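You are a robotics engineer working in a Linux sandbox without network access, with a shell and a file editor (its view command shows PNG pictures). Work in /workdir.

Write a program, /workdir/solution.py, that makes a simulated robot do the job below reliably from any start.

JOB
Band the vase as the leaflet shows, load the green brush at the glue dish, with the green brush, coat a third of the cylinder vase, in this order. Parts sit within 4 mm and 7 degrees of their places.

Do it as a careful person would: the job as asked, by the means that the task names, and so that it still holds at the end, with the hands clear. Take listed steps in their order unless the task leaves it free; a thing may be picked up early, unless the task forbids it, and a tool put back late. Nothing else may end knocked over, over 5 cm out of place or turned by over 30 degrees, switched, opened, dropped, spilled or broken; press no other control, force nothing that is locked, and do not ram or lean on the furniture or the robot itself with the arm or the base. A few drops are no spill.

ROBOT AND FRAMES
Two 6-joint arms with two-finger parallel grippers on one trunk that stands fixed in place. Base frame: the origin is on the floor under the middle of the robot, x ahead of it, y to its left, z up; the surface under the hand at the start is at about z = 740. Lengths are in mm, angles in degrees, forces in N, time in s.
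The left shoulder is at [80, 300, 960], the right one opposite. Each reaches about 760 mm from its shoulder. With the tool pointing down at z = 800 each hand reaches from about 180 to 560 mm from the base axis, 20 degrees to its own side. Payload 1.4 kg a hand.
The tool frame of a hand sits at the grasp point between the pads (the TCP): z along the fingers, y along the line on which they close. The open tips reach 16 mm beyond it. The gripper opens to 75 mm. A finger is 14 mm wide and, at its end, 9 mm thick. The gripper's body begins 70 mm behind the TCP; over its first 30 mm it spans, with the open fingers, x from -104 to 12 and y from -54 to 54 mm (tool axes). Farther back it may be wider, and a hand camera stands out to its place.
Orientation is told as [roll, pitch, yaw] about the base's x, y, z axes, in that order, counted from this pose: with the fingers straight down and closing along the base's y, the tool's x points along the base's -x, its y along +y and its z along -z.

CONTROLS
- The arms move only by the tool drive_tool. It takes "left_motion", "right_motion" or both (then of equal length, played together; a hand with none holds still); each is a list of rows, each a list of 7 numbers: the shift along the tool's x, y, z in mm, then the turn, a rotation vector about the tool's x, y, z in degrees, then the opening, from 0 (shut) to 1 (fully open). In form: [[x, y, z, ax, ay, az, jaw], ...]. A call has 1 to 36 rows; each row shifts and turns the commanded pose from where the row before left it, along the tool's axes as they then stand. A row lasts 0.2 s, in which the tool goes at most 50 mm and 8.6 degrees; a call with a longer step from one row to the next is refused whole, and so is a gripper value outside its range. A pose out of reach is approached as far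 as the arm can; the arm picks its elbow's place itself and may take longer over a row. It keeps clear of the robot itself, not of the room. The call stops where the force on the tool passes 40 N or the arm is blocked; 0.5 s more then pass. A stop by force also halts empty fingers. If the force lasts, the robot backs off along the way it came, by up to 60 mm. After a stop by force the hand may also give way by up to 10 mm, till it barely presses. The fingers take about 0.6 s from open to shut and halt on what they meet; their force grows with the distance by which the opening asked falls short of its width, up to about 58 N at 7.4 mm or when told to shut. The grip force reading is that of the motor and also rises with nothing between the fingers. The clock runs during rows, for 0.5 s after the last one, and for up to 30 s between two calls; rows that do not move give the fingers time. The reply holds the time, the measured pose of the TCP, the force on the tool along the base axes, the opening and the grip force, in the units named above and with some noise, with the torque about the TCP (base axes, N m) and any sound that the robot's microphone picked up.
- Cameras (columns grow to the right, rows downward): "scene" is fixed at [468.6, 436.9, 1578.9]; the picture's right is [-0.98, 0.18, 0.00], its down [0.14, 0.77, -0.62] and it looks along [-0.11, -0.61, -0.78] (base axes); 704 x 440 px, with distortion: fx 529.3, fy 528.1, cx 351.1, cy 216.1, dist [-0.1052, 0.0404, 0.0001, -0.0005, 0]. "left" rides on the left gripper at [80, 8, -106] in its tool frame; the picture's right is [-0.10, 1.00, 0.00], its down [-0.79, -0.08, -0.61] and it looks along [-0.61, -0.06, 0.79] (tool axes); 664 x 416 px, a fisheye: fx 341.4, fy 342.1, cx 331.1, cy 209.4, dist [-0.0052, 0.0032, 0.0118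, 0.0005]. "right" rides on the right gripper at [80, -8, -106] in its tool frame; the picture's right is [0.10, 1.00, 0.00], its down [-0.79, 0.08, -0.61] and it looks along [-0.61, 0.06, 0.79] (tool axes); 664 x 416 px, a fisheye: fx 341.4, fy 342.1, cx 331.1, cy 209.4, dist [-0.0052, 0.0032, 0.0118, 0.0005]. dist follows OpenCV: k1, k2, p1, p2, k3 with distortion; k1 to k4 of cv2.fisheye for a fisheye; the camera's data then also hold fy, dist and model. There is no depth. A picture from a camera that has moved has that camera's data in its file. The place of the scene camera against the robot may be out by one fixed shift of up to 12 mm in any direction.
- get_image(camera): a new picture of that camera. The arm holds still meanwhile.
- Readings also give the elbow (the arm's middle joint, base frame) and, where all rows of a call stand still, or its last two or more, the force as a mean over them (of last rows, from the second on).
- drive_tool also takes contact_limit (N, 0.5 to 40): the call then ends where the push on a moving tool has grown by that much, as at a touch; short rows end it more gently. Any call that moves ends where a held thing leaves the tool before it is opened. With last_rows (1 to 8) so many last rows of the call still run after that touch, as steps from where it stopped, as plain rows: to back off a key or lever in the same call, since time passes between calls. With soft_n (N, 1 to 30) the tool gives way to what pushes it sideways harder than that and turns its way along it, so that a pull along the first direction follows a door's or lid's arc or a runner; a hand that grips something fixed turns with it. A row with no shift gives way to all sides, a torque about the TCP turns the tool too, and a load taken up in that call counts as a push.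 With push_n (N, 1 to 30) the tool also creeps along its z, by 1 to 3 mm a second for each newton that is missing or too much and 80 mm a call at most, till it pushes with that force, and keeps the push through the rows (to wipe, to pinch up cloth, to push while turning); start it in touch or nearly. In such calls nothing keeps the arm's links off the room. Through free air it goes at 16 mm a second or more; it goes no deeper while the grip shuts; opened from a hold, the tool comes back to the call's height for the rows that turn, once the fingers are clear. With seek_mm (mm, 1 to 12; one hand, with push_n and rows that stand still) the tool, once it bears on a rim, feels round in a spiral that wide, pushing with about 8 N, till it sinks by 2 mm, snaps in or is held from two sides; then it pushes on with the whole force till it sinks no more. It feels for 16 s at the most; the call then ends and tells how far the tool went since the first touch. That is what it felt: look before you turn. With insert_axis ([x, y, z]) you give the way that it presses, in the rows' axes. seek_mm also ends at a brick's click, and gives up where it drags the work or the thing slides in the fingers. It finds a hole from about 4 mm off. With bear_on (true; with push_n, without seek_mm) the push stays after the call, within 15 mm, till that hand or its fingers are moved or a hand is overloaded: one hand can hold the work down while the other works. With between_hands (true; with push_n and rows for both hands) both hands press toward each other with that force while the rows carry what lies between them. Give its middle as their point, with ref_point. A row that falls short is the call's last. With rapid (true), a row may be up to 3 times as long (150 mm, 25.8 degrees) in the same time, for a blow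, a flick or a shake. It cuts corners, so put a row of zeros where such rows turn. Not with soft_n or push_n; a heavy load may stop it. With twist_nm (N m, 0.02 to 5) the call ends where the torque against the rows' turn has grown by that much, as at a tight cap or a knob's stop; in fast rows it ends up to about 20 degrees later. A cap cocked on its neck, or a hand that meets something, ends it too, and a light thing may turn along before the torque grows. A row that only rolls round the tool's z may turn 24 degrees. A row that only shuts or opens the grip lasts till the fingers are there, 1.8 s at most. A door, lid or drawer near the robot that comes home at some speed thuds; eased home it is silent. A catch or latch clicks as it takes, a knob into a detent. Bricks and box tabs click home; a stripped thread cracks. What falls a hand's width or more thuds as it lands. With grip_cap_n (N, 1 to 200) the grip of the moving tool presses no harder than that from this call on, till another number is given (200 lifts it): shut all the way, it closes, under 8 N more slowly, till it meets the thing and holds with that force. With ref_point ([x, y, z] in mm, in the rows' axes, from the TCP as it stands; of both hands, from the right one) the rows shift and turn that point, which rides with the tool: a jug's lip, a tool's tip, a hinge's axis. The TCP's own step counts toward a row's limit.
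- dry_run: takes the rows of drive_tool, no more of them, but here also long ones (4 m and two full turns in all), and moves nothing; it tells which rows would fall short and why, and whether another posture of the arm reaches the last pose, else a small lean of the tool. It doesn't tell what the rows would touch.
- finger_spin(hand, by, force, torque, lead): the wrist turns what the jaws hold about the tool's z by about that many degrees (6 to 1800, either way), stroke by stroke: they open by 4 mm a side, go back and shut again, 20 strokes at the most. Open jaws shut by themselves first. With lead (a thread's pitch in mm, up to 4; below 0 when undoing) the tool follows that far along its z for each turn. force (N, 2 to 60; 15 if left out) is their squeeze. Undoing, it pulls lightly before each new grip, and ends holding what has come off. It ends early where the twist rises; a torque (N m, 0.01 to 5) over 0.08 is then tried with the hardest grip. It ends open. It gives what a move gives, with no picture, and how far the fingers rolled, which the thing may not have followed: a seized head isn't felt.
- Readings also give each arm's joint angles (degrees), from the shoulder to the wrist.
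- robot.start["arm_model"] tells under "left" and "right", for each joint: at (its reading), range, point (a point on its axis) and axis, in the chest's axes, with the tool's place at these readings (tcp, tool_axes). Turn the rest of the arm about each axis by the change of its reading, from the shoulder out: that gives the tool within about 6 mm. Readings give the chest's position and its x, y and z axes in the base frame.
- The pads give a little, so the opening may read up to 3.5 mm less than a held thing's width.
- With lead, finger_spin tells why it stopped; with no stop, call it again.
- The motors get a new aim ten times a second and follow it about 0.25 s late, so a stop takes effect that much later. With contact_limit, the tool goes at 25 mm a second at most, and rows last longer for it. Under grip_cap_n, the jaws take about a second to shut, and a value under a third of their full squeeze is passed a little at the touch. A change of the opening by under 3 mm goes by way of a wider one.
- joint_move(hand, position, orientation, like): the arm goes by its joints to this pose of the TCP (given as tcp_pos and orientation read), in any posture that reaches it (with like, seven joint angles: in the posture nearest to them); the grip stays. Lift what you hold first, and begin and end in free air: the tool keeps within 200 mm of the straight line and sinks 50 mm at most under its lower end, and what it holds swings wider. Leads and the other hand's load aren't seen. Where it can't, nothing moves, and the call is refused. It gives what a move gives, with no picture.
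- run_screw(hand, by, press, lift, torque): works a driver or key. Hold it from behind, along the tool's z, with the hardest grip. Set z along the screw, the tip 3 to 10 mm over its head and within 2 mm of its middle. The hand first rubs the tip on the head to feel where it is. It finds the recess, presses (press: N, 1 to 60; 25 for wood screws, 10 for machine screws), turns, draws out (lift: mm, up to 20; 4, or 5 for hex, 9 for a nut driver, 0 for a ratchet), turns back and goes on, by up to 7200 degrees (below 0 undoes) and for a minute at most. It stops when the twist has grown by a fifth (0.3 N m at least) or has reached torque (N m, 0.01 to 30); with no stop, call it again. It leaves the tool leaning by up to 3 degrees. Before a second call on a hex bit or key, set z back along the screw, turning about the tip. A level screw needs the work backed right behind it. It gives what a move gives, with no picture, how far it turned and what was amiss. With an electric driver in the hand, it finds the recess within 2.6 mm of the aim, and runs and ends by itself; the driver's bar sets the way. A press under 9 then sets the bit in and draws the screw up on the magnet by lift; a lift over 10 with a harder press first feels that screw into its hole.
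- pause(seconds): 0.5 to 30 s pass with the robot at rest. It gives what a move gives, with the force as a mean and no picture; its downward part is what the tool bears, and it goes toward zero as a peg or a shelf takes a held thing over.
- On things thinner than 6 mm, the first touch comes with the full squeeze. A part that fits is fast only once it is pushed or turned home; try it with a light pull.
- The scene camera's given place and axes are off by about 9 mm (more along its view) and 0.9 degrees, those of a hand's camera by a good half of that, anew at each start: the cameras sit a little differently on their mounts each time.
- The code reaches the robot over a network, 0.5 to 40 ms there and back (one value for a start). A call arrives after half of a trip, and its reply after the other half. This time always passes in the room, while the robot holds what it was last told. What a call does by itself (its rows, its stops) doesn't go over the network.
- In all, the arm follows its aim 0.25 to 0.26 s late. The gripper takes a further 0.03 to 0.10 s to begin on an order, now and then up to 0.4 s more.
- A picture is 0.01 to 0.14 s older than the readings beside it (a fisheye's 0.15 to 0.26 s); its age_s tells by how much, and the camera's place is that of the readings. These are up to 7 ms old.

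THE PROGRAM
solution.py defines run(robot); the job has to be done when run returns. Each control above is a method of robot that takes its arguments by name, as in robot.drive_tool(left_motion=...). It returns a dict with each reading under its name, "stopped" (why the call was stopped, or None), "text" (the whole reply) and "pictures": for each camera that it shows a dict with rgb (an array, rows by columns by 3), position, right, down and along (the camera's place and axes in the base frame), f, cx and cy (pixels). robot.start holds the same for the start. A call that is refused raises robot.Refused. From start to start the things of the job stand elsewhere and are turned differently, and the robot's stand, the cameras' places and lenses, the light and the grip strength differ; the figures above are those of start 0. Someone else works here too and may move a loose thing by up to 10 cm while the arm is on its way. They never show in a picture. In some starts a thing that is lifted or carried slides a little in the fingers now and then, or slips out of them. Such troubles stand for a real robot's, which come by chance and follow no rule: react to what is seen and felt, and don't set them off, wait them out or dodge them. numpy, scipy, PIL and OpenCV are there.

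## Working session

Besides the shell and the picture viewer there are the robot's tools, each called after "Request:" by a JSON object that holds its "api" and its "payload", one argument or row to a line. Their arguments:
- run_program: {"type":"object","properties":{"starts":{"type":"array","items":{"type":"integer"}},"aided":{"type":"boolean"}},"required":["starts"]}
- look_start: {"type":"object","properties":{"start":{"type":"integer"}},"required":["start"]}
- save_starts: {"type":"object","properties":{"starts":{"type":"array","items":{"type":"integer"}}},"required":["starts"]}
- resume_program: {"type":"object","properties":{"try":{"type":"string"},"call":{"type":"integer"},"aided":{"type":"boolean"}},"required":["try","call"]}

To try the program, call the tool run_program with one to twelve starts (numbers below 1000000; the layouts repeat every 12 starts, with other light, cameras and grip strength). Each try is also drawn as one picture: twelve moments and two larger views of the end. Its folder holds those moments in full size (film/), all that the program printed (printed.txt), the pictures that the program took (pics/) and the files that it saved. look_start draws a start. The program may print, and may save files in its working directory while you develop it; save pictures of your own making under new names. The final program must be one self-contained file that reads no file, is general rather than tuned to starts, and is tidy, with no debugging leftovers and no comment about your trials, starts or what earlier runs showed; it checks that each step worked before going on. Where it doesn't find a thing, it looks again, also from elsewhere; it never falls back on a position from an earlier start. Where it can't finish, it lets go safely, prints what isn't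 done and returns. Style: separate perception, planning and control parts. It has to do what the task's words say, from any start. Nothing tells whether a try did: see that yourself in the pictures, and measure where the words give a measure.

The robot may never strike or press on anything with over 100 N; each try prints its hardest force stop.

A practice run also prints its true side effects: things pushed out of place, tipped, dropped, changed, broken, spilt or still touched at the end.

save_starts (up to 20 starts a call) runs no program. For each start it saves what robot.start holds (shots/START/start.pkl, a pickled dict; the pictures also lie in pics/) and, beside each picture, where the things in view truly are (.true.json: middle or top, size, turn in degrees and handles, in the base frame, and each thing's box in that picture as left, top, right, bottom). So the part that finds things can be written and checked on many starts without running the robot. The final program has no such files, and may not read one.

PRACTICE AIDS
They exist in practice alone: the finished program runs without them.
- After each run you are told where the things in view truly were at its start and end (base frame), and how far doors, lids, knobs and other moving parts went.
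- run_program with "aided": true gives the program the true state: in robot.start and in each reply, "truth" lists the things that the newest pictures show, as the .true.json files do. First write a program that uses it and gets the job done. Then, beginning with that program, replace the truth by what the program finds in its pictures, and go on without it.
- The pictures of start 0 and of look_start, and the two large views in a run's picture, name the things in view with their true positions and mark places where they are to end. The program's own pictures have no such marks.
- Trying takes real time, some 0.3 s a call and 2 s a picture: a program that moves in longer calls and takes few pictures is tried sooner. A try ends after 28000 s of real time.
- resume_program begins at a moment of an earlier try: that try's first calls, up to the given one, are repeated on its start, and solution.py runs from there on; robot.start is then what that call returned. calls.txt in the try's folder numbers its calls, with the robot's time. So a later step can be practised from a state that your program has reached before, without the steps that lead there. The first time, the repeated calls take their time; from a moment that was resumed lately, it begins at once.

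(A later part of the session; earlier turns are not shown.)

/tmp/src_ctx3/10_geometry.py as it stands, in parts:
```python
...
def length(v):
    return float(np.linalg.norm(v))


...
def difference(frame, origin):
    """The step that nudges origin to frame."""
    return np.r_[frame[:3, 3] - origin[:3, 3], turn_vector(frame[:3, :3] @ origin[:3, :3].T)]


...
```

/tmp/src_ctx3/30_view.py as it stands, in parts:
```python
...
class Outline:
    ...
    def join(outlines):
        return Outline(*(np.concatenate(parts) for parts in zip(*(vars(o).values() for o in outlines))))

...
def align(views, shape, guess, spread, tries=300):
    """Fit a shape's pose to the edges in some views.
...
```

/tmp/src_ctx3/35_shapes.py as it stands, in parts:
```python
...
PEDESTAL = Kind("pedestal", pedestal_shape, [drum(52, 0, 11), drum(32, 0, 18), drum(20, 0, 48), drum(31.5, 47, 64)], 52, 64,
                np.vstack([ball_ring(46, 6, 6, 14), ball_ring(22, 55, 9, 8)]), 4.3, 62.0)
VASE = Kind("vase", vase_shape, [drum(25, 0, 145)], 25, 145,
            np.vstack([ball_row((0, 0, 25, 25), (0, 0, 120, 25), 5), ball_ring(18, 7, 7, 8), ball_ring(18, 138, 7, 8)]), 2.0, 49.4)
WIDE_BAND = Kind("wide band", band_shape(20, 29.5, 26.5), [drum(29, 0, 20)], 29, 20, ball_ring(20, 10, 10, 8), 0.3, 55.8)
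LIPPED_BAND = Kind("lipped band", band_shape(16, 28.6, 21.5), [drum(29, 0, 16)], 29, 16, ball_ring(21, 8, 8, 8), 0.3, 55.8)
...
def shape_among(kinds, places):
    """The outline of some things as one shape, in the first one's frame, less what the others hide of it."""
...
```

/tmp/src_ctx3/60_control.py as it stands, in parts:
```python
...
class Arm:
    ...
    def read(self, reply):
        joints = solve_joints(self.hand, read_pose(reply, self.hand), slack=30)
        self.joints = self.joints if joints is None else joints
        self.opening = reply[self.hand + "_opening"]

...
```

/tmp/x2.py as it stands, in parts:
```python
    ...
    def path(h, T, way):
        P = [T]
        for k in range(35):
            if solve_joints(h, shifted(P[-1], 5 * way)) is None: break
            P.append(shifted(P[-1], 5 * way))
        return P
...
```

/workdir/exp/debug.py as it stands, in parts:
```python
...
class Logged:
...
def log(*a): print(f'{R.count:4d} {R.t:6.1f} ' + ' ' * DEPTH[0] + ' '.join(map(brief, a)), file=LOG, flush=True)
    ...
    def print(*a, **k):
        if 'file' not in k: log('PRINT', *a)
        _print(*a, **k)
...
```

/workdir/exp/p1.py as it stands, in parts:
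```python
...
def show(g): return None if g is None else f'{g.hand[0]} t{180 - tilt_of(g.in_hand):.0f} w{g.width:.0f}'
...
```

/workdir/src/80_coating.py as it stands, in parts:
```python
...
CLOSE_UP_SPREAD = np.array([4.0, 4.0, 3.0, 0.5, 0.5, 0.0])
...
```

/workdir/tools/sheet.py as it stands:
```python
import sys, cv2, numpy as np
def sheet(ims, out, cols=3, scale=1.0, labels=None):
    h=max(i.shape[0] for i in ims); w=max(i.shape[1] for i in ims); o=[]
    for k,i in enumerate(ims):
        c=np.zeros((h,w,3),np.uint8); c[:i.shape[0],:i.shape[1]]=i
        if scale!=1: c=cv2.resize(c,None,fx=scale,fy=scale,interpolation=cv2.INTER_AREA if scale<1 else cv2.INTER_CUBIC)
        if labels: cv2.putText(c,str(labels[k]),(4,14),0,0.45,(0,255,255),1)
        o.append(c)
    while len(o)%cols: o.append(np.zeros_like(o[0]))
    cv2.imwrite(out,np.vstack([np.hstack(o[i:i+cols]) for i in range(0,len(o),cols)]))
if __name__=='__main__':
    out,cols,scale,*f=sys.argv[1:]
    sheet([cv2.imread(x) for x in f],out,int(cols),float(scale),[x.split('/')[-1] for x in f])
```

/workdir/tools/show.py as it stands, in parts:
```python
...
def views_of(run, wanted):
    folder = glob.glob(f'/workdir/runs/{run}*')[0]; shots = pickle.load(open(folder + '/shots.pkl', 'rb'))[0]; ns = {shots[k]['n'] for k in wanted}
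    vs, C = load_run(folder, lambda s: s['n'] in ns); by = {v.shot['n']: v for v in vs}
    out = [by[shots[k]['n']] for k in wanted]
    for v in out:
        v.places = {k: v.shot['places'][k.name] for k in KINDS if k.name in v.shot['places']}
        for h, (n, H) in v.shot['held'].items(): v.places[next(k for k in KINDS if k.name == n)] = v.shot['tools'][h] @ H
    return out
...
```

```bash
cd /workdir; cat src/35_shapes.py tools/show.py
```

```text
# ======================================================================================
# Perception: what the things look like
# ======================================================================================

TABLE_Z = 740.0
BOARD_Z, BOARD_HALF, BOARD_RIM = 748.0, np.array([200.0, 110.0]), 2.2


def finger_shape(hand, opening):
    """The fingers' outline as the hand's camera sees it, in the tool frame."""
    outer = np.array([(7.5, 2.1, 13.4), (7.5, 6.8, -12.7), (7.5, 22.5, -50.5)])
    inner = np.array([(0.1, 0, 15.4), (-4.1, 0, 15.2), (-16.4, 0, 1.6), (-43.1, 0, -39.0)])
    tip = np.array([(7.5, 0.3, 13.7), (7.5, 1.7, 13.7)])
    style = dict(change=BRIGHTER, contrast=0.04)
    lines = []
    for side in (-1, 1):
        for corners, counts, outward in ((outer, (12, 24), side * Y), (inner, (4, 12, 10), -side * Y), (tip, (3,), Z)):
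            corners = (corners + opening / 2 * Y) * [1, side, 1]
            lines += [Outline.line(a, b, count, outward, **style) for a, b, count in zip(corners, corners[1:], counts)]
    side = SIDE[hand]
    lines.append(Outline.line((7.5, side * (opening / 2 - 15), -63.9), (7.5, side * (opening / 2 - 30), -63.9), 8, Z, **style))
    lines.append(Outline.line((0.6, -side, -70.55), (0.6, -13 * side, -70.55), 8, Z, **style))
    outline = Outline.join(lines)
    return lambda eye: outline


def rectangle_sides(half):
    corners = np.c_[np.multiply(half, [[1, 1], [-1, 1], [-1, -1], [1, -1]]), np.zeros(4)]
    return [(a, b, np.cross(unit(b - a), Z)) for a, b in zip(corners, np.roll(corners, -1, axis=0))]


def board_shape(eye):
    """The board's far edges against the table and the near edges of its felt; the frame is on its top."""
    lines = []
    for a, b, outward in rectangle_sides(BOARD_HALF):
        count = int(length(b - a) / 6)
        if (eye - a) @ outward > -0.1 * eye[2]:
            inset = BOARD_RIM * outward
            lines.append(Outline.line(a - inset, b - inset, count, outward, change=-BLUER, contrast=0.015))
        else:
            lines.append(Outline.line(a, b, count, outward, change=unit(BRIGHTER - BLUER), contrast=0.04))
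    return Outline.join(lines)


NEAR, FAR, ROUND = (0, 80), (80, 180), (0, 180)


def circle(eye, radius, z, count, arc=ROUND, **style):
    """A circle about z, or the part of it that lies between two angles from the eye's side."""
    turns = (np.arange(count) + 0.5) / count * 360 - 180
    angles = (heading(eye) + turns[(abs(turns) >= arc[0]) & (abs(turns) <= arc[1])]) * RAD
    outward = np.c_[np.cos(angles), np.sin(angles), np.zeros(len(angles))]
    return Outline.of(radius * outward + z * Z, np.cross(Z, outward), outward, **style)


def flanks(eye, radius, bottom, top, count, **style):
    """The two lines along which the eye grazes a cylinder about z."""
    spread = math.degrees(math.acos(min(radius / max(math.hypot(eye[0], eye[1]), 1e-6), 1)))
    sides = [direction(heading(eye) + sign * spread) for sign in (-1, 1)]
    return Outline.join(Outline.line(radius * side + bottom * Z, radius * side + top * Z, count, side, keep=spread > 45, **style)
                        for side in sides)


def elevation_of(eye, z):
    return math.degrees(math.atan2(eye[2] - z, math.hypot(eye[0], eye[1])))


def band_shape(height, rim, bore):
    def shape(eye):
        above = elevation_of(eye, height)
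        return Outline.join([
            flanks(eye, 29.5, 2, height - 2, 4 if above > 25 else 8, contrast=0.025),
            circle(eye, 29.5, 0, 36, NEAR, contrast=0.02, keep=above < 68),
            circle(eye, rim, height, 44, NEAR, change=-BRIGHTER, contrast=0.03, keep=above > 8),
            circle(eye, rim, height, 44, FAR if above > 0 else NEAR, contrast=0.03),
            circle(eye, bore, height, 44, change=BRIGHTER, contrast=0.03, keep=above > 14)])
    return shape


def vase_shape(eye):
    above = elevation_of(eye, 145)
    glass = dict(change=unit(BRIGHTER + BLUER), contrast=0.02)
    return Outline.join([
        flanks(eye, 25.1, 3, 142, 24, **glass),
        circle(eye, 24.3, 0, 40, NEAR if elevation_of(eye, 0) > 0 else FAR, contrast=0.015),
        circle(eye, 22.0, 8.7, 30, NEAR if elevation_of(eye, 8.7) > 0 else FAR, **glass),
        circle(eye, 25.2, 145, 40, FAR if above > 0 else NEAR, contrast=0.015),
        circle(eye, 24.8, 145, 40, NEAR, change=-BRIGHTER, contrast=0.012, keep=above > 8)])


def pedestal_shape(eye):
    above = elevation_of(eye, 64)
    return Outline.join([
        circle(eye, 51.6, 0, 64, NEAR, contrast=0.015),
        circle(eye, 51.5, 5.9, 64, (80, 125), contrast=0.015),
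        flanks(eye, 31.0, 50, 62, 4, contrast=0.015),
        circle(eye, 30.1, 47.7, 30, NEAR, change=BRIGHTER, contrast=0.012),
        circle(eye, 31.2, 64, 44, FAR, contrast=0.015, keep=above > 5),
        circle(eye, 31.2, 64, 44, NEAR, change=-BRIGHTER, contrast=0.012, keep=above > 12),
        circle(eye, 25.1, 64, 44, FAR, change=BRIGHTER, contrast=0.015, keep=above > 18),
        circle(eye, 26.1, 50.6, 44, (115, 180), change=-BRIGHTER, contrast=0.015, keep=above > 25)])


def lathed(sections):
    """Points on a body along x, from its elliptic sections: x, half width and half thickness."""
    angles = np.arange(20) * 18 * RAD
    return (np.array(sections, float)[:, None] * np.c_[np.ones(20), np.cos(angles), np.sin(angles)]).reshape(-1, 3)


def silhouette(eye, bodies, count):
    """The outline that some convex bodies around the origin show together. Each is given by its points and its style."""
    sight = unit(-eye)
    side = unit(np.cross(sight, X + 1e-3 * Y))

    def flat(points):
        return ((points - eye) @ np.c_[side, np.cross(sight, side)] / ((points - eye) @ sight)[:, None]).astype(np.float32)

    hulls = [points[cv2.convexHull(flat(points), returnPoints=False)[:, 0]] for points, _ in bodies]
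    spans = [np.linalg.norm(unit(np.roll(hull, -1, axis=0) - eye) - unit(hull - eye), axis=1) ** 0.7 for hull in hulls]
    spacing, outlines = sum(span.sum() for span in spans) / count, []
    for hull, span, (_, style) in zip(hulls, spans, bodies):
        ends = np.cumsum(span)
        marks = np.arange(spacing / 2, ends[-1], spacing)
        edge = np.searchsorted(ends, marks)
        along = (np.roll(hull, -1, axis=0) - hull)[edge]
        points = hull[edge] + along * (1 - (ends[edge] - marks) / span[edge])[:, None]
        outward = unit(np.cross(along, points - eye))
        others = [flat(other) for other in hulls if other is not hull]
        clear = [all(cv2.pointPolygonTest(other, point.tolist(), False) < 0 for other in others) for point in flat(points + 0.3 * outward)]
        outlines.append(Outline.of(points, unit(along), outward, keep=np.array(clear, bool), **style))
    return Outline.join(outlines)


HANDLE = lathed([(x, radius, radius) for x, radius in ((-106.2, 0.9), (-104.2, 2.2), (-69, 3.62), (-29, 4.92), (11, 5.58), (43.2, 4.9))])
FERRULE = lathed([(43.2, 4.35, 4.35), (80.3, 9.6, 2.2)])
BRISTLES = lathed([(80.3, 9.6, 2.2), (94, 10.9, 2.2), (106.2, 10.1, 0.8)])
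BRUSH_TIP, BRUSH_HALF_WIDTH, HANDLE_RADIUS = 106.0, 10.0, 5.4


def brush_shape(eye):
    """The brush, with x toward its bristles and z across their flat face."""
    across = unit(np.cross(X, eye))
    collar = 43.2 * X + 4.5 * np.cross(across, X)
    end_on = abs(unit(eye - collar)[0]) > 0.85
    plain = dict(contrast=0.02)
    green, gold = (plain, plain) if end_on else (dict(change=-GREENER, contrast=0.012), dict(change=BLUER, contrast=0.025))
    return Outline.join([silhouette(eye, [(HANDLE, green), (FERRULE, gold), (BRISTLES, plain)], 130),
                         Outline.line(collar - 2.5 * across, collar + 2.5 * across, 5, X, change=-BLUER, contrast=0.025, keep=not end_on)])


def gripper_shape(hand, opening):
    """The front part of a hand's fingers as another camera sees it, in the tool frame."""
    def shape(eye):
        outline = silhouette(eye, [(hull, dict(change=BRIGHTER, contrast=0.03)) for hull in gripper_hulls(hand, opening)[:4]], 160)
        return outline.only(outline.points[:, 2] > -45)
    return shape


GLUE_HALF, GLUE_CORNER, GLUE_LEVEL = np.array([28.7, 57.7]), 18.4, 9.6
DISH_HALF, DISH_HEIGHT = np.array([32.0, 64.0]), 26.0


def dish_shape(eye):
    """The edge of the glue, which is bluer than the glass around it."""
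    style = dict(change=-unit(BLUER + 0.25 * BRIGHTER), contrast=0.012)
    lines = []
    for a, b, outward in rectangle_sides(GLUE_HALF - GLUE_CORNER):
        corner = np.array([direction(heading(outward) + angle) for angle in (12, 34, 56, 78)])
        out = GLUE_CORNER * outward + GLUE_LEVEL * Z
        lines += [Outline.line(a + out, b + out, round(length(b - a) / 4), outward, **style),
                  Outline.of(b + GLUE_CORNER * corner + GLUE_LEVEL * Z, np.cross(Z, corner), corner, **style)]
    return Outline.join(lines)


LEAFLET_HALF_WIDTH, LEAFLET_LENGTH = 210.0, 297.0
LEAFLET_SHEET = pose(turn(61 * X), (0, 0, 6))


def leaflet_shape(eye):
    """The sheet's edges, its ruled lines and its one large round figure; the frame is under its lower edge."""
    w, h = LEAFLET_HALF_WIDTH, LEAFLET_LENGTH
    lines = [Outline.line((-w, 0, 0), (w, 0, 0), 40, -Y, change=-BRIGHTER, contrast=0.03),
             Outline.line((-w, h, 0), (w, h, 0), 20, Y, change=-BRIGHTER, contrast=0.03),
             Outline.line((-200, 140, 0), (200, 140, 0), 30, Y, contrast=0.015),
             *(Outline.line((x, 8, 0), (x, 265, 0), 20, X, contrast=0.015) for x in (-w, -68, 68, w))]
    figure = circle(X, 51.5, 0, 30, change=BRIGHTER, contrast=0.03)
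    return Outline.join([*lines, figure.at(pose(position=(135, 65, 0)))]).at(LEAFLET_SHEET)


@dataclass(eq=False)
class Kind:
    """What is known of a thing beforehand. A round thing's frame is at the middle of its foot, with z up its axis."""
    name: str
    shape: Callable
    solids: list
    radius: float = 0.0
    height: float = 0.0
    balls: np.ndarray = None
    weight: float = 0.0
    grip_width: float = 0.0

    def middle(self, frame):
        return carry(frame, self.height / 2 * Z)


def ball_ring(radius, z, size, count):
    return np.array([(*(radius * direction(angle) + z * Z), size) for angle in np.arange(count) * 360 / count])


PEDESTAL = Kind("pedestal", pedestal_shape, [drum(52, 0, 11), drum(32, 0, 18), drum(20, 0, 48), drum(31.5, 47, 64)], 52, 64,
                np.vstack([ball_ring(46, 6, 6, 14), ball_ring(22, 55, 9, 8)]), 4.3, 62.0)
VASE = Kind("vase", vase_shape, [drum(25, 0, 145)], 25, 145,
            np.vstack([ball_row((0, 0, 25, 25), (0, 0, 120, 25), 5), ball_ring(18, 7, 7, 8), ball_ring(18, 138, 7, 8)]), 2.0, 49.4)
WIDE_BAND = Kind("wide band", band_shape(20, 29.5, 26.5), [drum(29, 0, 20)], 29, 20, ball_ring(20, 10, 10, 8), 0.3, 55.8)
LIPPED_BAND = Kind("lipped band", band_shape(16, 28.6, 21.5), [drum(29, 0, 16)], 29, 16, ball_ring(21, 8, 8, 8), 0.3, 55.8)
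BRUSH = Kind("brush", brush_shape, [block((-106, -5, -5), (60, 5, 5)), block((60, -10, -4), (106, 10, 4))],
             balls=np.vstack([ball_row((-102, 0, 0, 4), (55, 0, 0, 6), 12), ball_row((70, 0, 0, 8), (98, 0, 0, 9), 3)]), weight=0.15)
DISH = Kind("glue dish", dish_shape, [block((*-DISH_HALF, 0), (*DISH_HALF, DISH_HEIGHT))])
LEAFLET = Kind("leaflet", leaflet_shape, [block((-212, -8, -50), (212, 299, 1)).at(LEAFLET_SHEET), block((-212, 60, 0), (212, 192, 100)),
                                          block((-212, 120, 0), (212, 192, 220))])
BOARD_SOLIDS = [block((*-BOARD_HALF, -8), (*BOARD_HALF, 0)), block((-82, -100, 0), (-68, -60, 24)), block((18, -100, 0), (32, -60, 24))]
BRUSH_ON_RESTS = pose(position=(-12, -80, 23))
KINDS = (LEAFLET, PEDESTAL, VASE, WIDE_BAND, LIPPED_BAND, BRUSH, DISH)
SCREENS = {PEDESTAL: drum(31, 48, 63), WIDE_BAND: drum(30, 0, 20), LIPPED_BAND: drum(30, 0, 16)}


@dataclass
class Seat:
    """Where a part belongs on its base: the heights there at which its foot enters and comes to rest,
    and by how much it may miss the mouth."""
    base: Kind
    mouth: float
    rest: float
    slack: float


SEATS = {VASE: Seat(PEDESTAL, 64, 50, 1.5), WIDE_BAND: Seat(VASE, 145, 14, 0.8), LIPPED_BAND: Seat(VASE, 145, 132, 0.8)}


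def shape_among(kinds, places):
    """The outline of some things as one shape, in the first one's frame, less what the others hide of it."""
    to_first = inverse(places[kinds[0]])

    def shape(eye):
        outlines = []
        for kind in kinds:
            frame = to_first @ places[kind]
            outline = kind.shape(local(frame, eye)).at(frame)
            sights = outline.points[:, None] + unit(eye - outline.points)[:, None] * np.arange(3, 100, 4)[:, None]
            for other in SCREENS.keys() & places.keys() - {kind}:
                clear = SCREENS[other].at(to_first @ places[other]).distance(sights).min(axis=1) > 0
                outline, sights = outline.only(clear), sights[clear]
            outlines.append(outline)
        return Outline.join(outlines)
    return shape


# show.py RUN out.png scale size  n[:what] ...   : views with the believed outlines (red) and the true ones (green), cropped around a thing
exec(open('/workdir/tools/dev.py').read())
KN = dict(pedestal=PEDESTAL, vase=VASE, wide=WIDE_BAND, lipped=LIPPED_BAND, brush=BRUSH, dish=DISH)
def views_of(run, wanted):
    folder = glob.glob(f'/workdir/runs/{run}*')[0]; shots = pickle.load(open(folder + '/shots.pkl', 'rb'))[0]; ns = {shots[k]['n'] for k in wanted}
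    vs, C = load_run(folder, lambda s: s['n'] in ns); by = {v.shot['n']: v for v in vs}
    out = [by[shots[k]['n']] for k in wanted]
    for v in out:
        v.places = {k: v.shot['places'][k.name] for k in KINDS if k.name in v.shot['places']}
        for h, (n, H) in v.shot['held'].items(): v.places[next(k for k in KINDS if k.name == n)] = v.shot['tools'][h] @ H
    return out
if __name__ == '__main__':
    run, out, s, size = sys.argv[1], sys.argv[2], int(sys.argv[3]), int(sys.argv[4]); tiles = []
    specs = [a.split(':') for a in sys.argv[5:]]
    for v, sp in zip(views_of(run, [int(a[0]) for a in specs]), specs):
        im = canvas(v, s)
        if len(sp) < 4 or sp[3] != 'raw':
            for k, P in v.places.items():
                if k is not LEAFLET: draw(im, v, shape_among([k], v.places), P, s, (0, 0, 255), 0.8)
        if len(sp) > 1: im = around(im, v, carry(v.places[KN[sp[1]]], (float(sp[2]) if len(sp) > 2 else 0) * (X if sp[1] == 'brush' else Z)), s, size)
        im = im.copy(); cv2.putText(im, f'V{sp[0]} {v.cam}', (4, 16), 0, 0.55, (0, 255, 255), 1); tiles.append(im)
    cols = max(1, min(len(tiles), 1500 // tiles[0].shape[1])); H, W = max(t.shape[0] for t in tiles), max(t.shape[1] for t in tiles)
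    tiles = [cv2.copyMakeBorder(t, 0, H - t.shape[0], 0, W - t.shape[1], 0) for t in tiles]; tiles += [tiles[0] * 0] * (-len(tiles) % cols)
    cv2.imwrite(out, np.vstack([np.hstack(tiles[k:k + cols]) for k in range(0, len(tiles), cols)]))
```

```bash
cd /workdir; cat tools/dev.py; cat exp/debug.py; for s in 84 88 90 92 94 86; do grep "confirm (V[0-9]*) vase \[4.*False" runs/038_start$s/log.txt; done
```

```text
import glob, pickle, json, sys, time, os
for f in sorted(glob.glob('/workdir/src/*.py')): exec(compile(open(f).read(), f, 'exec'))
sys.path.insert(0, '/workdir/tools')
from sheet import sheet
np.set_printoptions(precision=2, suppress=True, linewidth=200)
def load_start(i): return pickle.load(open(f'/workdir/shots/{i}/start.pkl', 'rb'))
def start_truth(i):
    th = {}
    for c in ['scene', 'left', 'right']:
        for k in range(i % 12, 32, 12):
            for t in json.load(open(f'/workdir/shots/{k}/pics/000_{c}.true.json'))['things']: th[t['name']] = t
    return th
def canvas(view, s=2, gamma=0.8, mask=False):
    im = (255 * np.clip(view.rgb / 1.15, 0, 1) ** gamma).astype(np.uint8)[..., ::-1].copy()
    if mask: im[view.free * view.open_to < 9000] = (im[view.free * view.open_to < 9000] * [1, 0.6, 1]).astype(np.uint8)
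    return cv2.resize(im, None, fx=s, fy=s, interpolation=cv2.INTER_CUBIC)
def dots(im, px, s=2, col=(0, 0, 255), r=1):
    for u in px:
        if abs(u).max() < 3000: cv2.circle(im, tuple(np.round(((u + 0.5) * s - 0.5) * 8).astype(int)), int(r * 8), col, -1, cv2.LINE_AA, 3)
def draw(im, view, shape, frame, s=2, col=(0, 0, 255), r=1):
    P = carry(frame, shape(local(frame, view.eye)).points); dots(im, view.project(P)[view.sees(P)], s, col, r)
def around(im, view, point, s=2, size=90):
    u = np.round(view.project(point) * s).astype(int); p = cv2.copyMakeBorder(im, size * s, size * s, size * s, size * s, 0)
    u = np.clip(u, 0, [im.shape[1], im.shape[0]]); return p[u[1]:u[1] + 2 * size * s, u[0]:u[0] + 2 * size * s]
def fit_mount(view, hand, opening):
    view.pose = nominal_mount(hand); T = transport(view.eye, np.zeros(3))
    m = align([view], finger_shape(hand, opening), pose(), T @ np.diag(np.square([4.5, 3.5, 5, .3, .05, .3])) @ T.T, 800)
    view.pose = view.given
    return inverse(m.pose) @ nominal_mount(hand), m.support
def mask_hand(view, hand, mount, opening):
    tool = view.pose @ inverse(mount)
    for hull in gripper_hulls(hand, opening): view.hide(carry(tool, hull))
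def fit_params(make, p, groups, sig, rounds=4, width=(2, 1.2, 0.8, 0.7, 0.7, 0.7, 0.7, 0.7)):
    """make(p)->shape; groups: list of [views, pose, spread]; joint fit of shape parameters."""
    p = np.array(p, float); p0 = p.copy(); n = len(p); sig = np.broadcast_to(sig, n)
    for it in range(rounds):
        H = np.diag(1 / sig ** 2.); bb = (p0 - p) / sig ** 2; sup = []; poses = []
        for views, guess, spread in groups:
            cov = np.diag(np.square(spread)) if np.ndim(spread) == 1 else spread
            m = align(views, make(p), guess, cov, 100); sup.append(m.support); poses.append(m.pose); A = []; y = []
            for v in views:
                eye = local(m.pose, v.eye); out = make(p)(eye); pts, px, nr = out.in_view(v, m.pose); vis = v.sees(pts)
                if vis.sum() < 3: continue
                J, pl, su = edges_near(v, out, m.pose, np.zeros((6, 6))); vote = su * np.exp(-.5 * (pl / width[it]) ** 2); j = vote.argmax(1); w = np.sqrt(vote.max(1)); r = pl[np.arange(len(j)), j]
                try: Jp = np.stack([((v.project(carry(m.pose, make(p + 1e-4 * e)(eye).points)) - px) * nr).sum(1)[vis] / 1e-4 for e in np.eye(n)], 1)
                except ValueError: continue
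                A.append(np.c_[Jp, J] * w[:, None]); y.append(r * w)
            if not A: continue
            A = np.vstack(A); y = np.concatenate(y); N = A.T @ A / .6 ** 2; b = A.T @ y / .6 ** 2; P = np.linalg.inv(cov + 1e-6 * np.eye(6)); N[n:, n:] += P; b[n:] -= P @ difference(m.pose, guess)
            K = N[:n, n:] @ np.linalg.inv(N[n:, n:]); H += N[:n, :n] - K @ N[n:, :n]; bb += b[:n] - K @ b[n:]
        p = p + np.linalg.solve(H, bb); print(it, 'support', np.percentile(sup, [0, 10, 50, 90]), p)
    return p, poses

NAMES = dict(pedestal='pedestal', vase='cylinder vase', wide='wide', lipped='lipped', brush='green brush', dish='dish', leaflet='leaflet', board='project board')
def pick_truth(truths, n):
    return next((t for k, t in truths.items() if NAMES[n] in k), None)
def load_pic(path):
    p = json.load(open(path[:-4] + '.json')); p['rgb'] = cv2.imread(path)[..., ::-1]; return p
def load_run(folder, only=None):
    """views of a rig run, with poses, masks and the truth restated in the run's own gauge"""
    shots, log, cal = pickle.load(open(folder + '/shots.pkl', 'rb')); C = Calibration(); vars(C).update(cal)
    files = sorted(f for f in glob.glob(folder + '/pics/*.png') if not os.path.basename(f).startswith('000_'))[-len(shots):]
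    truths = {}; out = []
    for s in shots[::-1]:
        for t in s['truth'] or []: truths[t['name']] = t
    for s, f in zip(shots, files):
        for t in s['truth'] or []: truths[t['name']] = t
        if only and not only(s): continue
        v = View(load_pic(f)); v.pose = s['pose']; v.shot = s; v.label = s['label']; v.cam = s['cam']; v.file = f; v.truths = dict(truths); v.cal = C; v.posture = None if s['cam'] == 'scene' else Posture(**s['postures'][s['cam']])
        for h in HANDS:
            P = Posture(**s['postures'][h])
            if h == s['cam']:
                for hull in gripper_hulls(h, P.opening): v.hide(carry(s['tools'][h], hull))
            else: v.hide_behind_balls(body_balls(C.frames(h, P.joints), hand_balls(h, P.opening)))
        v.hide_behind_boxes(TRUNK[:3])
        out.append(v)
    return out, C
def true_pose(v, n):
    """upright pose of a thing's centre in the gauge of the run"""
    B = pick_truth(v.truths, 'board'); t = pick_truth(v.truths, n)
    G = v.cal.board @ inverse(flat_pose(*B['centre'][:2], BOARD_Z, B['yaw']))
    return G @ flat_pose(*t['centre'], t['yaw']), t['tilt']


# ---------------------------------------------------------------- debugging harness
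import pickle, copyreg, os, time, functools, traceback
np.set_printoptions(precision=2, suppress=True, linewidth=220)
RESUME = None; PEEK = False; STOP_AFTER = None
class _P(pickle.Pickler):
    def persistent_id(s, o):
        if isinstance(o, Kind): return 'K' + o.name
        if isinstance(o, Logged): return 'robot'
        if isinstance(o, type) and o.__module__ == Job.__module__: return 'C' + o.__name__
def dump(o, f):
    with open(f, 'wb') as h: _P(h).dump(o)
class Logged:
    def __init__(s, robot): s.robot = robot; s.start = robot.start; s.Refused = robot.Refused; s.count = 0; s.t = 0; s.truth = {}; s.last = robot.start; s.pics = 0
    def __getattr__(s, name):
        def call(**kw):
            r = getattr(s.robot, name)(**kw); s.count += 1; s.t = r.get('time_s', s.t); s.last = r
            for t in r.get('truth') or []: s.truth[t['name']] = t
            if r.get('stopped'): log('STOP', r['stopped'])
            if 'out of reach' in r.get('text', ''): log('SHORT', ' | '.join(l for l in r['text'].splitlines() if not l.startswith(('left_', 'right_', 'chest'))))
            if name == 'drive_tool' and any(w in r.get('text', '') for w in ('thud', 'sound', 'click')): log('SOUND', [l for l in r['text'].splitlines() if 'thud' in l or 'sound' in l])
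            return r
        return call
import json; MOVES = open('moves.jsonl', 'w')
R = None; DEPTH = [0]; SHOTS = []; LOG = open('log.txt', 'w')
def brief(v):
    if isinstance(v, Kind): return v.name
    if isinstance(v, Stroke): return f'S{v.azimuth}/{v.grazing}/{v.slope}'
    if isinstance(v, Match): return f'M({brief(v.pose)} s{v.support:.2f} n{v.seen})'
    if isinstance(v, View): return f'V{getattr(v, "n", "")}'
    if isinstance(v, np.ndarray) and v.shape == (4, 4): return f'<{v[0,3]:.1f},{v[1,3]:.1f},{v[2,3]:.1f} t{min(tilt_of(v), 180 - tilt_of(v)):.1f} y{heading(v[:3,0]):.0f}>'
    if isinstance(v, np.ndarray): return str(v) if v.size <= 8 else f'arr{v.shape}'
    if isinstance(v, float): return f'{v:.2f}'
    if isinstance(v, (list, tuple)): return '(' + ' '.join(map(brief, v[:8])) + ')'
    if isinstance(v, dict): return '{' + ' '.join(f'{brief(k)}:{brief(x)}' for k, x in v.items()) + '}'
    if isinstance(v, (str, int, bool, type(None), np.bool_)): return str(v)
    if isinstance(v, Grasp): return f'Grasp({v.hand} tilt{180 - tilt_of(v.in_hand):.0f} {v.in_hand[:3,3]} off{v.stand_off:.0f} open{v.opening:.0f})'
    return type(v).__name__
def log(*a): print(f'{R.count:4d} {R.t:6.1f} ' + ' ' * DEPTH[0] + ' '.join(map(brief, a)), file=LOG, flush=True)
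def trace(owner, name, enter=False, after=None, args=True):
    f = getattr(owner, name) if not isinstance(owner, dict) else owner[name]
    @functools.wraps(f)
    def g(*a, **k):
        shown = [x for x in a if not isinstance(x, (Worker, Scene, Approach, Space))] if args else []
        if enter: log('>', name, *shown)
        DEPTH[0] += 1; t = time.process_time()
        try: r = f(*a, **k)
        finally: DEPTH[0] -= 1
        t = time.process_time() - t
        if not enter or r is not None: log(name, *([] if enter else shown), '=', r, *(after(*a) if after else []), *([f'cpu{t:.1f}'] if t > 1 and not enter else []))
        return r
    owner.__setitem__(name, g) if isinstance(owner, dict) else setattr(owner, name, g)
def truth_of(*names):
    return [f"{k.split()[0][:4]}:{t['centre']}t{t['tilt']}" for k, t in R.truth.items() if any(n in k for n in names)]
_look = Worker.look
def look(self, camera, learn=True):
    v = _look(self, camera, learn); v.n = len(SHOTS)
    SHOTS.append(dict(n=R.count, cam=camera, pose=v.pose, postures={h: vars(a.posture) for h, a in self.arms.items()}, tools={h: self.tool(h) for h in HANDS}, truth=R.last.get('truth'), label='',
                      places={k.name: p for k, p in self.scene.places.items()}, held={h: (a.held.name, a.in_hand) for h, a in self.arms.items() if a.held}, board=self.calibration.board))
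    log('look', camera, v, *(truth_of(*[a.held.name.split()[0] if a.held is not VASE else 'cylinder' for a in self.arms.values() if a.held], 'cylinder', 'pedestal') if R.truth and not learn else []))
    return v
Worker.look = look
_learn = Calibration.learn
def learn(self, view):
    ok = _learn(self, view)
    if not ok: log('  (board not matched)')
    return ok
Calibration.learn = learn
def install():
    for n in ('locate', 'take', 'seat', 'set_down', 'recover', 'line_up', 'watch', 'withdraw', 'release', 'begin', 'close_on', 'hand_over', 'check_load', 'pass_to_helper', 'examine', 'dip', 'brush_stripe', 'put_brush_back', 'inspect', 'insert', 'back_out', 'take_brush', 'move', 'pick_up_brush', 'lay_brush', 'put_away') + tuple(globals().get('MORE', ())):
        if hasattr(Job, n): trace(Job, n, enter=True)
    for n in ('go', 'slide'): trace(Worker, n, after=lambda s, h, T, *a: ['err', difference(s.tool(h), np.reshape(T, (-1, 4, 4))[-1]), 'q', s.arms[h].joints.round()])
    trace(Worker, 'nudge'); trace(Worker, 'lower'); trace(Arm, 'grip', after=lambda s, *a: [s.opening])
    trace(Scene, 'find', after=lambda s, *a: [s.places]); trace(Scene, 'check_seat', after=lambda s, v, k, *a: [s.places.get(k)]); trace(Scene, 'in_hand'); trace(Approach, 'measure')
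    trace(Calibration, 'settle_board', after=lambda s, *a: [s.board]); trace(Scene, 'confirm', after=lambda s, v, k, *a: [s.places.get(k)]); trace(Calibration, 'find_mount', after=lambda s, *a: [s.mount_support], args=False)
    g = globals()
    for n in ('search', 'plan_grasp', 'find_board', 'plan_handover', 'plan_dip', 'bristle_tint', 'plan_sweep', 'plan_showing', 'plan_laying', 'cross_grasps', 'slip_between') + tuple(g.get('MORE_FUNCTIONS', ())):
        if n != 'best_arrival': trace(g, n, args=False)
    _press = Painter.press_at
    def press_at(self, stroke, height, way):
        r = _press(self, stroke, height, way); p = local(self.scene.places[VASE], self.tip(self.tool('left'))[:3, 3])
        log('PRESS', stroke.azimuth, stroke.grazing, stroke.slope, height, 'sunk', VASE.radius - length(p[:2]), 'z', p[2], 'az', heading(self.tip(self.tool('left'))[:3, 3] - self.scene.places[VASE][:3, 3]) % 360)
        if PEEK:
            self.look('left', learn=False); b, v = (next(t for k, t in R.truth.items() if n in k) for n in ('green', 'cylinder'))
            along = self.tip(self.tool('left'))[:3, 0]; tip = np.array(b['centre']) + 106 * (direction(b['yaw']) * length(along[:2]) + along[2] * Z) - v['centre']
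            log('TRUE', f"az {heading(tip) % 360:.0f} r {length(tip[:2]):.1f} z {tip[2] + 72.5:.0f} vase yaw {v['yaw']} tilt {v['tilt']} own az {(heading(tip) - v['yaw']) % 360:.0f} graze {wrap(b['yaw'] - heading(tip)):.0f}")
        return r
    Painter.press_at = press_at
    trace(Coat, 'reckon', after=lambda s, *a: [vars(s)]); trace(Coat, 'refill', after=lambda s, *a: [vars(s)])
    _tint = g['bristle_tint']
    def tint(view, brush):
        log('RAW', view.sample(view.rgb, view.project(carry(brush, box_points(range(86, 102), range(-5, 6), [0])))).mean(0) * view.white, view.white); return _tint(view, brush)
    g['bristle_tint'] = tint
    _follow = Arm.follow
    def follow(self, path, speed=210.0, free=True):
        b, x = self.bias, self.extra_friction; turning = self.timed(path, speed)[1][-1]; _follow(self, path, speed, free)
        print(json.dumps(dict(n=R.count, hand=self.hand, speed=speed, free=free, held=self.held and self.held.name, **{k: np.round(v, 3).tolist() for k, v in dict(start=path[0], goal=path[-1], got=self.joints, side=self.side, turning=turning, bias=b, extra=x, command=self.command).items()})), file=MOVES, flush=True)
    Arm.follow = follow
    _align_thing = align_thing
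    def at(views, kind, *a, **k):
        m = _align_thing(views, kind, *a, **k); log('.', views, kind, m); return m
    g['align_thing'] = at
    _steps = Job.steps
    def steps(self):
        save(self); dump(self, f'state_{R.count}.pkl'); log('== state saved')
        if STOP_AFTER and STOP_AFTER(self): raise RuntimeError('stop')
        yield from _steps(self)
    Job.steps = steps
def save(job): pickle.dump((SHOTS, [], job.calibration.__dict__), open('shots.pkl', 'wb'))
def load_job(path):
    class U(pickle.Unpickler):
        def persistent_load(s, p): return R if p == 'robot' else globals()[p[1:]] if p[0] == 'C' else next(k for k in KINDS if k.name == p[1:])
    return U(open(path, 'rb')).load()
def upgrade(job):
    if not hasattr(job.scene, 'seated'):
        job.scene.seated = {k for k in SEATS}
        for k, seat in SEATS.items(): job.scene.places[k] = job.scene.places[seat.base] @ pose(position=seat.rest * Z)
    if 'sweeps' not in vars(getattr(job, 'coat', job)): job.coat = Coat()
    for k, v in dict(coat=Coat(), brush_home=None, showing=None, examined_opening=None, dip_height=3.0, regrips=0, setbacks=0, inspected=False).items(): vars(job).setdefault(k, v)
    vars(job.coat).setdefault('spent', None); vars(job.coat).setdefault('dipped', False)
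    for a in job.arms.values():
        vars(a).setdefault('goal', a.joints); vars(a).setdefault('shunned', [])
        g = a.grasp
        if g is not None and 'widths' not in vars(g):
            g.for_painting = g.hand == 'left' and g.opening == 40
            g.widths = (3.5, 11.0) if g.for_painting else (6.0, 14.0) if a.held is BRUSH else (g.width - 3.5, g.width + 3.5)
            if g.for_painting: g.spread = END_ON_SPREAD
_print = print
def run(robot):
    global R, print
    R = Logged(robot); install()
    def print(*a, **k):
        if 'file' not in k: log('PRINT', *a)
        _print(*a, **k)
    job = None
    try:
        if RESUME:
            job = load_job(RESUME); upgrade(job); R.count = int(RESUME.split('_')[-1][:-4])
        else:
            job = Job(R); job.begin()
        job.work()
    except Exception:
        log(traceback.format_exc()); _print(traceback.format_exc()[-700:])
    finally:
        if job: save(job); log('END', job.scene.places); _print('sim time', R.t, 'calls', R.count, 'pics', len(SHOTS), 'cpu', round(time.process_time()))
 560 1263.2  confirm (V156) vase [4.  4.  3.  0.5 0.5 0. ] = False None
 236  546.2  confirm (V85) vase [4.  4.  3.  0.5 0.5 0. ] = False None
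 161  336.4  confirm (V64) vase [4.  4.  3.  0.5 0.5 0. ] = False None
 186  381.9  confirm (V70) vase [4.  4.  3.  0.5 0.5 0. ] = False None
 346  757.3  confirm (V110) vase [4.  4.  3.  0.5 0.5 0. ] = False None
 399  901.4  confirm (V121) vase [4.  4.  3.  0.5 0.5 0. ] = False None
 337  742.4  confirm (V108) vase [4.  4.  3.  0.5 0.5 0. ] = False None
 673 1531.2  confirm (V199) vase [4.  4.  3.  0.5 0.5 0. ] = False None
```

```bash
cd /workdir; export OMP_NUM_THREADS=1; cat > tools/t_close.py <<'EOF'
exec(open('/workdir/tools/show.py').read().split("if __name__")[0])
import re
runs = sys.argv[1:]
for folder in sorted(sum((glob.glob(f'/workdir/runs/{r}*') for r in runs), [])):
    ns = [(int(m.group(1)), m.group(2)) for m in re.finditer(r'confirm \(V(\d+)\) vase \[4[^=]*= (\w+)', open(folder + '/log.txt').read())]
    if not ns: continue
    out = []
    for v, (n, ok) in zip(views_of(os.path.basename(folder), [n for n, _ in ns]), ns):
        group = [PEDESTAL, VASE, WIDE_BAND, LIPPED_BAND]
        m = align([v], shape_among(group, v.places), v.places[PEDESTAL], CLOSE_UP_SPREAD, 500)
        out.append(f'{n}:{m.support:.2f}/{m.seen}/{length(difference(m.pose, v.places[PEDESTAL])[:3]):.0f}' + ('' if ok == 'True' else '*'))
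    print(os.path.basename(folder), ' '.join(out), flush=True)
EOF
python tools/t_close.py 038; python tools/show.py 038_start88 /tmp/a.png 1 100 84 85;  python tools/show.py 038_start92 /tmp/b.png 1 100 70 110 ; python tools/show.py 038_start86 /tmp/c.png 1 100 196 199; python -c "
import cv2,numpy as np
cv2.imwrite('/tmp/a.png', np.vstack([cv2.imread(f'/tmp/{k}.png') for k in 'abc']))"
```

```text
038_start84 65:0.45/150/3 66:0.44/181/1 67:0.52/164/1 68:0.58/157/3 69:0.52/223/2 70:0.56/239/1 71:0.49/314/3 72:0.50/327/3 73:0.53/326/1 74:0.45/234/2 83:0.50/165/3 84:0.48/147/2 85:0.61/142/0 86:0.59/214/1 87:0.63/160/2 88:0.53/242/4 89:0.51/244/1 90:0.54/291/1 99:0.44/202/3 100:0.42/194/3 101:0.47/198/1 102:0.54/206/2 103:0.54/218/3 104:0.47/264/3 105:0.46/285/4 106:0.40/332/1 107:0.49/330/1 108:0.48/252/1 122:0.43/235/6 123:0.42/152/3 124:0.54/146/5 125:0.62/143/3 126:0.49/241/1 127:0.54/240/2 128:0.50/314/0 129:0.52/287/1 138:0.41/229/3 139:0.42/192/7 140:0.45/200/2 141:0.54/197/1 142:0.49/224/1 143:0.48/264/4 144:0.45/263/1 145:0.44/307/5 146:0.35/310/6 147:0.29/290/9 156:0.18/240/7* 159:0.42/269/3 160:0.45/235/2 161:0.42/238/5 162:0.60/164/3 163:0.52/251/1 164:0.47/232/3 165:0.53/329/3 166:0.53/309/2
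038_start85 82:0.43/197/3 83:0.43/148/3 84:0.46/218/3 85:0.47/261/3 86:0.45/327/1 87:0.44/283/5 88:0.45/285/4 89:0.48/328/1 90:0.46/333/1 91:0.49/332/1 105:0.43/201/3 106:0.45/194/3 107:0.54/208/3 108:0.55/246/3 109:0.53/285/3 110:0.51/323/2 111:0.55/325/1 112:0.50/324/1 113:0.53/325/3 114:0.54/324/2 123:0.43/208/2 124:0.38/217/1 125:0.48/208/2 126:0.43/275/3 127:0.44/269/1 128:0.43/333/5 129:0.47/336/2 130:0.45/339/1 131:0.49/343/2 132:0.49/343/1 141:0.57/346/2 142:0.46/259/8 143:0.47/260/5 144:0.61/210/2 145:0.51/268/2 146:0.54/330/2 147:0.56/333/1 148:0.53/330/2 149:0.53/331/2 150:0.51/328/1
038_start86 67:0.37/194/2 68:0.38/137/9 69:0.43/245/1 70:0.41/273/1 71:0.40/271/1 72:0.50/273/1 73:0.45/258/3 74:0.45/258/4 75:0.45/323/2 76:0.44/319/2 85:0.45/169/9 86:0.50/152/1 87:0.42/123/1 88:0.42/161/8 89:0.44/229/5 90:0.50/314/2 91:0.44/240/4 92:0.49/191/3 93:0.44/302/2 94:0.46/294/2 108:0.39/269/5 109:0.43/296/2 110:0.37/232/3 111:0.41/287/3 112:0.37/277/4 113:0.42/288/6 114:0.40/278/2 115:0.41/285/2 116:0.41/336/7 117:0.37/340/2 134:0.45/333/5 135:0.44/249/6 181:0.42/246/2 182:0.38/196/6 199:0.16/212/4*
038_start87 63:0.55/167/6 64:0.55/192/3 65:0.53/224/5 66:0.55/310/2 67:0.56/311/2 68:0.57/322/2 69:0.58/321/3 70:0.59/325/1 71:0.59/323/2 72:0.57/326/1 81:0.53/249/9 82:0.63/194/2 83:0.64/171/2 84:0.53/322/4 85:0.55/317/2 86:0.57/324/3 87:0.59/324/2 88:0.60/320/2 89:0.54/318/3 98:0.48/258/6 99:0.51/204/0 100:0.54/214/3 101:0.50/258/5 102:0.52/326/2 103:0.50/323/2 104:0.52/331/2 105:0.58/325/4 106:0.60/330/1 107:0.57/327/1 116:0.55/253/10 117:0.55/247/3 118:0.55/254/2 119:0.54/321/4 120:0.54/322/1 121:0.54/321/3 122:0.57/324/2 123:0.61/327/4 124:0.60/321/2 125:0.55/320/1
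038_start88 84:0.35/188/3 85:0.31/183/2*
038_start89 71:0.40/197/1 72:0.47/189/1 73:0.51/176/2 74:0.51/242/1 75:0.44/280/1 76:0.51/322/5 77:0.49/326/3 78:0.48/326/1 79:0.49/328/2 80:0.54/334/3 89:0.48/208/3 90:0.40/238/3 91:0.49/242/3 92:0.51/265/2 93:0.52/260/1 94:0.49/332/1 95:0.49/330/2 96:0.51/332/2 97:0.49/329/2 98:0.50/325/4 107:0.42/211/7 108:0.44/215/1 109:0.47/208/2 110:0.45/261/2 111:0.46/265/2 112:0.47/324/2 113:0.46/322/2 114:0.45/324/1 115:0.45/323/1 116:0.45/324/3 125:0.40/271/7 126:0.44/284/5
038_start90 63:0.37/191/1 64:0.37/143/2* 67:0.38/165/2 68:0.46/208/2 69:0.43/273/3 70:0.41/265/2 71:0.41/290/1 72:0.41/287/2 73:0.43/292/3 74:0.38/290/2 78:0.37/273/6 87:0.41/275/2 88:0.39/273/3 89:0.43/304/3 90:0.46/297/2 107:0.51/206/3 108:0.54/205/3 109:0.46/259/4 110:0.48/260/4 111:0.46/242/1
038_start91 61:0.42/193/4 62:0.41/186/5 63:0.46/193/4 64:0.49/202/3 65:0.48/253/3 66:0.52/250/1 67:0.54/325/2 68:0.53/322/4 69:0.56/323/2 70:0.57/325/1 79:0.55/324/0 80:0.42/215/2 81:0.44/171/4 82:0.48/191/2 83:0.50/193/2 84:0.49/257/4 85:0.50/255/2 86:0.52/252/1 87:0.55/324/3 88:0.54/318/1 97:0.58/316/1 106:0.43/208/1 107:0.45/213/1 108:0.47/208/5 109:0.55/211/6 110:0.50/261/5 111:0.50/263/1 112:0.55/327/2 113:0.52/335/3 114:0.55/330/2 115:0.57/325/3
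038_start92 70:0.31/217/6* 73:0.33/226/1 74:0.33/209/8 75:0.40/225/6 76:0.38/261/5 77:0.45/217/3 78:0.41/223/1 79:0.45/255/1 80:0.40/299/5 81:0.40/320/3 82:0.43/321/2 91:0.36/185/7 92:0.37/164/3 93:0.42/150/2 94:0.44/149/2 95:0.45/320/5 96:0.49/223/4 97:0.44/245/1 98:0.45/225/4 99:0.41/285/5 100:0.41/224/2 109:0.36/204/4 110:0.28/197/2* 113:0.37/164/1 114:0.39/197/2 115:0.47/246/6 116:0.45/246/1 117:0.45/259/1 118:0.39/311/6 119:0.39/317/5 120:0.42/321/1 121:0.30/174/5* 124:0.37/218/3 133:0.38/149/4 134:0.47/145/2 135:0.44/242/3 136:0.44/225/2 137:0.41/235/2 138:0.47/228/1 139:0.43/227/4 140:0.44/222/3
038_start93 65:0.33/141/5 66:0.39/137/2 67:0.52/152/3 68:0.54/169/2 69:0.45/250/4 70:0.47/258/1 71:0.41/322/7 72:0.44/325/2 73:0.47/328/2 74:0.47/331/1 97:0.35/167/5 98:0.37/119/2 99:0.56/119/3 100:0.56/145/0 101:0.44/247/6 102:0.44/226/4 103:0.48/232/3 104:0.45/330/5 105:0.45/328/2
038_start94 72:0.37/198/5 73:0.41/160/2 74:0.44/192/4 75:0.41/244/2 76:0.46/277/2 77:0.47/315/5 78:0.45/322/3 79:0.50/319/1 80:0.49/321/2 81:0.49/325/1 90:0.47/246/4 91:0.40/175/3 92:0.44/166/3 93:0.49/169/2 94:0.46/319/5 95:0.48/323/1 96:0.48/320/1 97:0.48/319/1 98:0.51/324/3 99:0.50/317/3 108:0.32/208/5* 111:0.38/196/4 112:0.42/245/5 113:0.41/242/3 114:0.44/282/3 115:0.46/319/1 116:0.47/322/1 117:0.49/323/3 118:0.46/324/1 119:0.50/327/1 120:0.43/255/4 129:0.40/167/6 130:0.44/199/3 131:0.42/249/3 132:0.47/319/6 133:0.49/318/2 134:0.48/306/0 135:0.51/319/4 136:0.52/323/1 137:0.50/312/4
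038_start95 77:0.49/159/5 78:0.50/175/0 79:0.55/192/1 80:0.48/242/2 81:0.49/263/2 82:0.43/272/2 83:0.43/321/1 84:0.38/338/3 85:0.42/286/4 86:0.40/288/1 95:0.47/225/5 96:0.41/242/2 97:0.55/208/3 98:0.46/335/4 99:0.48/331/0 100:0.47/328/2 101:0.46/337/2 102:0.46/332/1 103:0.49/340/2 104:0.47/330/1 113:0.40/284/4 114:0.37/235/1 115:0.45/235/2 116:0.44/282/3 117:0.42/322/4 118:0.40/338/2 119:0.40/317/2 120:0.38/343/2 121:0.41/307/2 122:0.44/324/2
```

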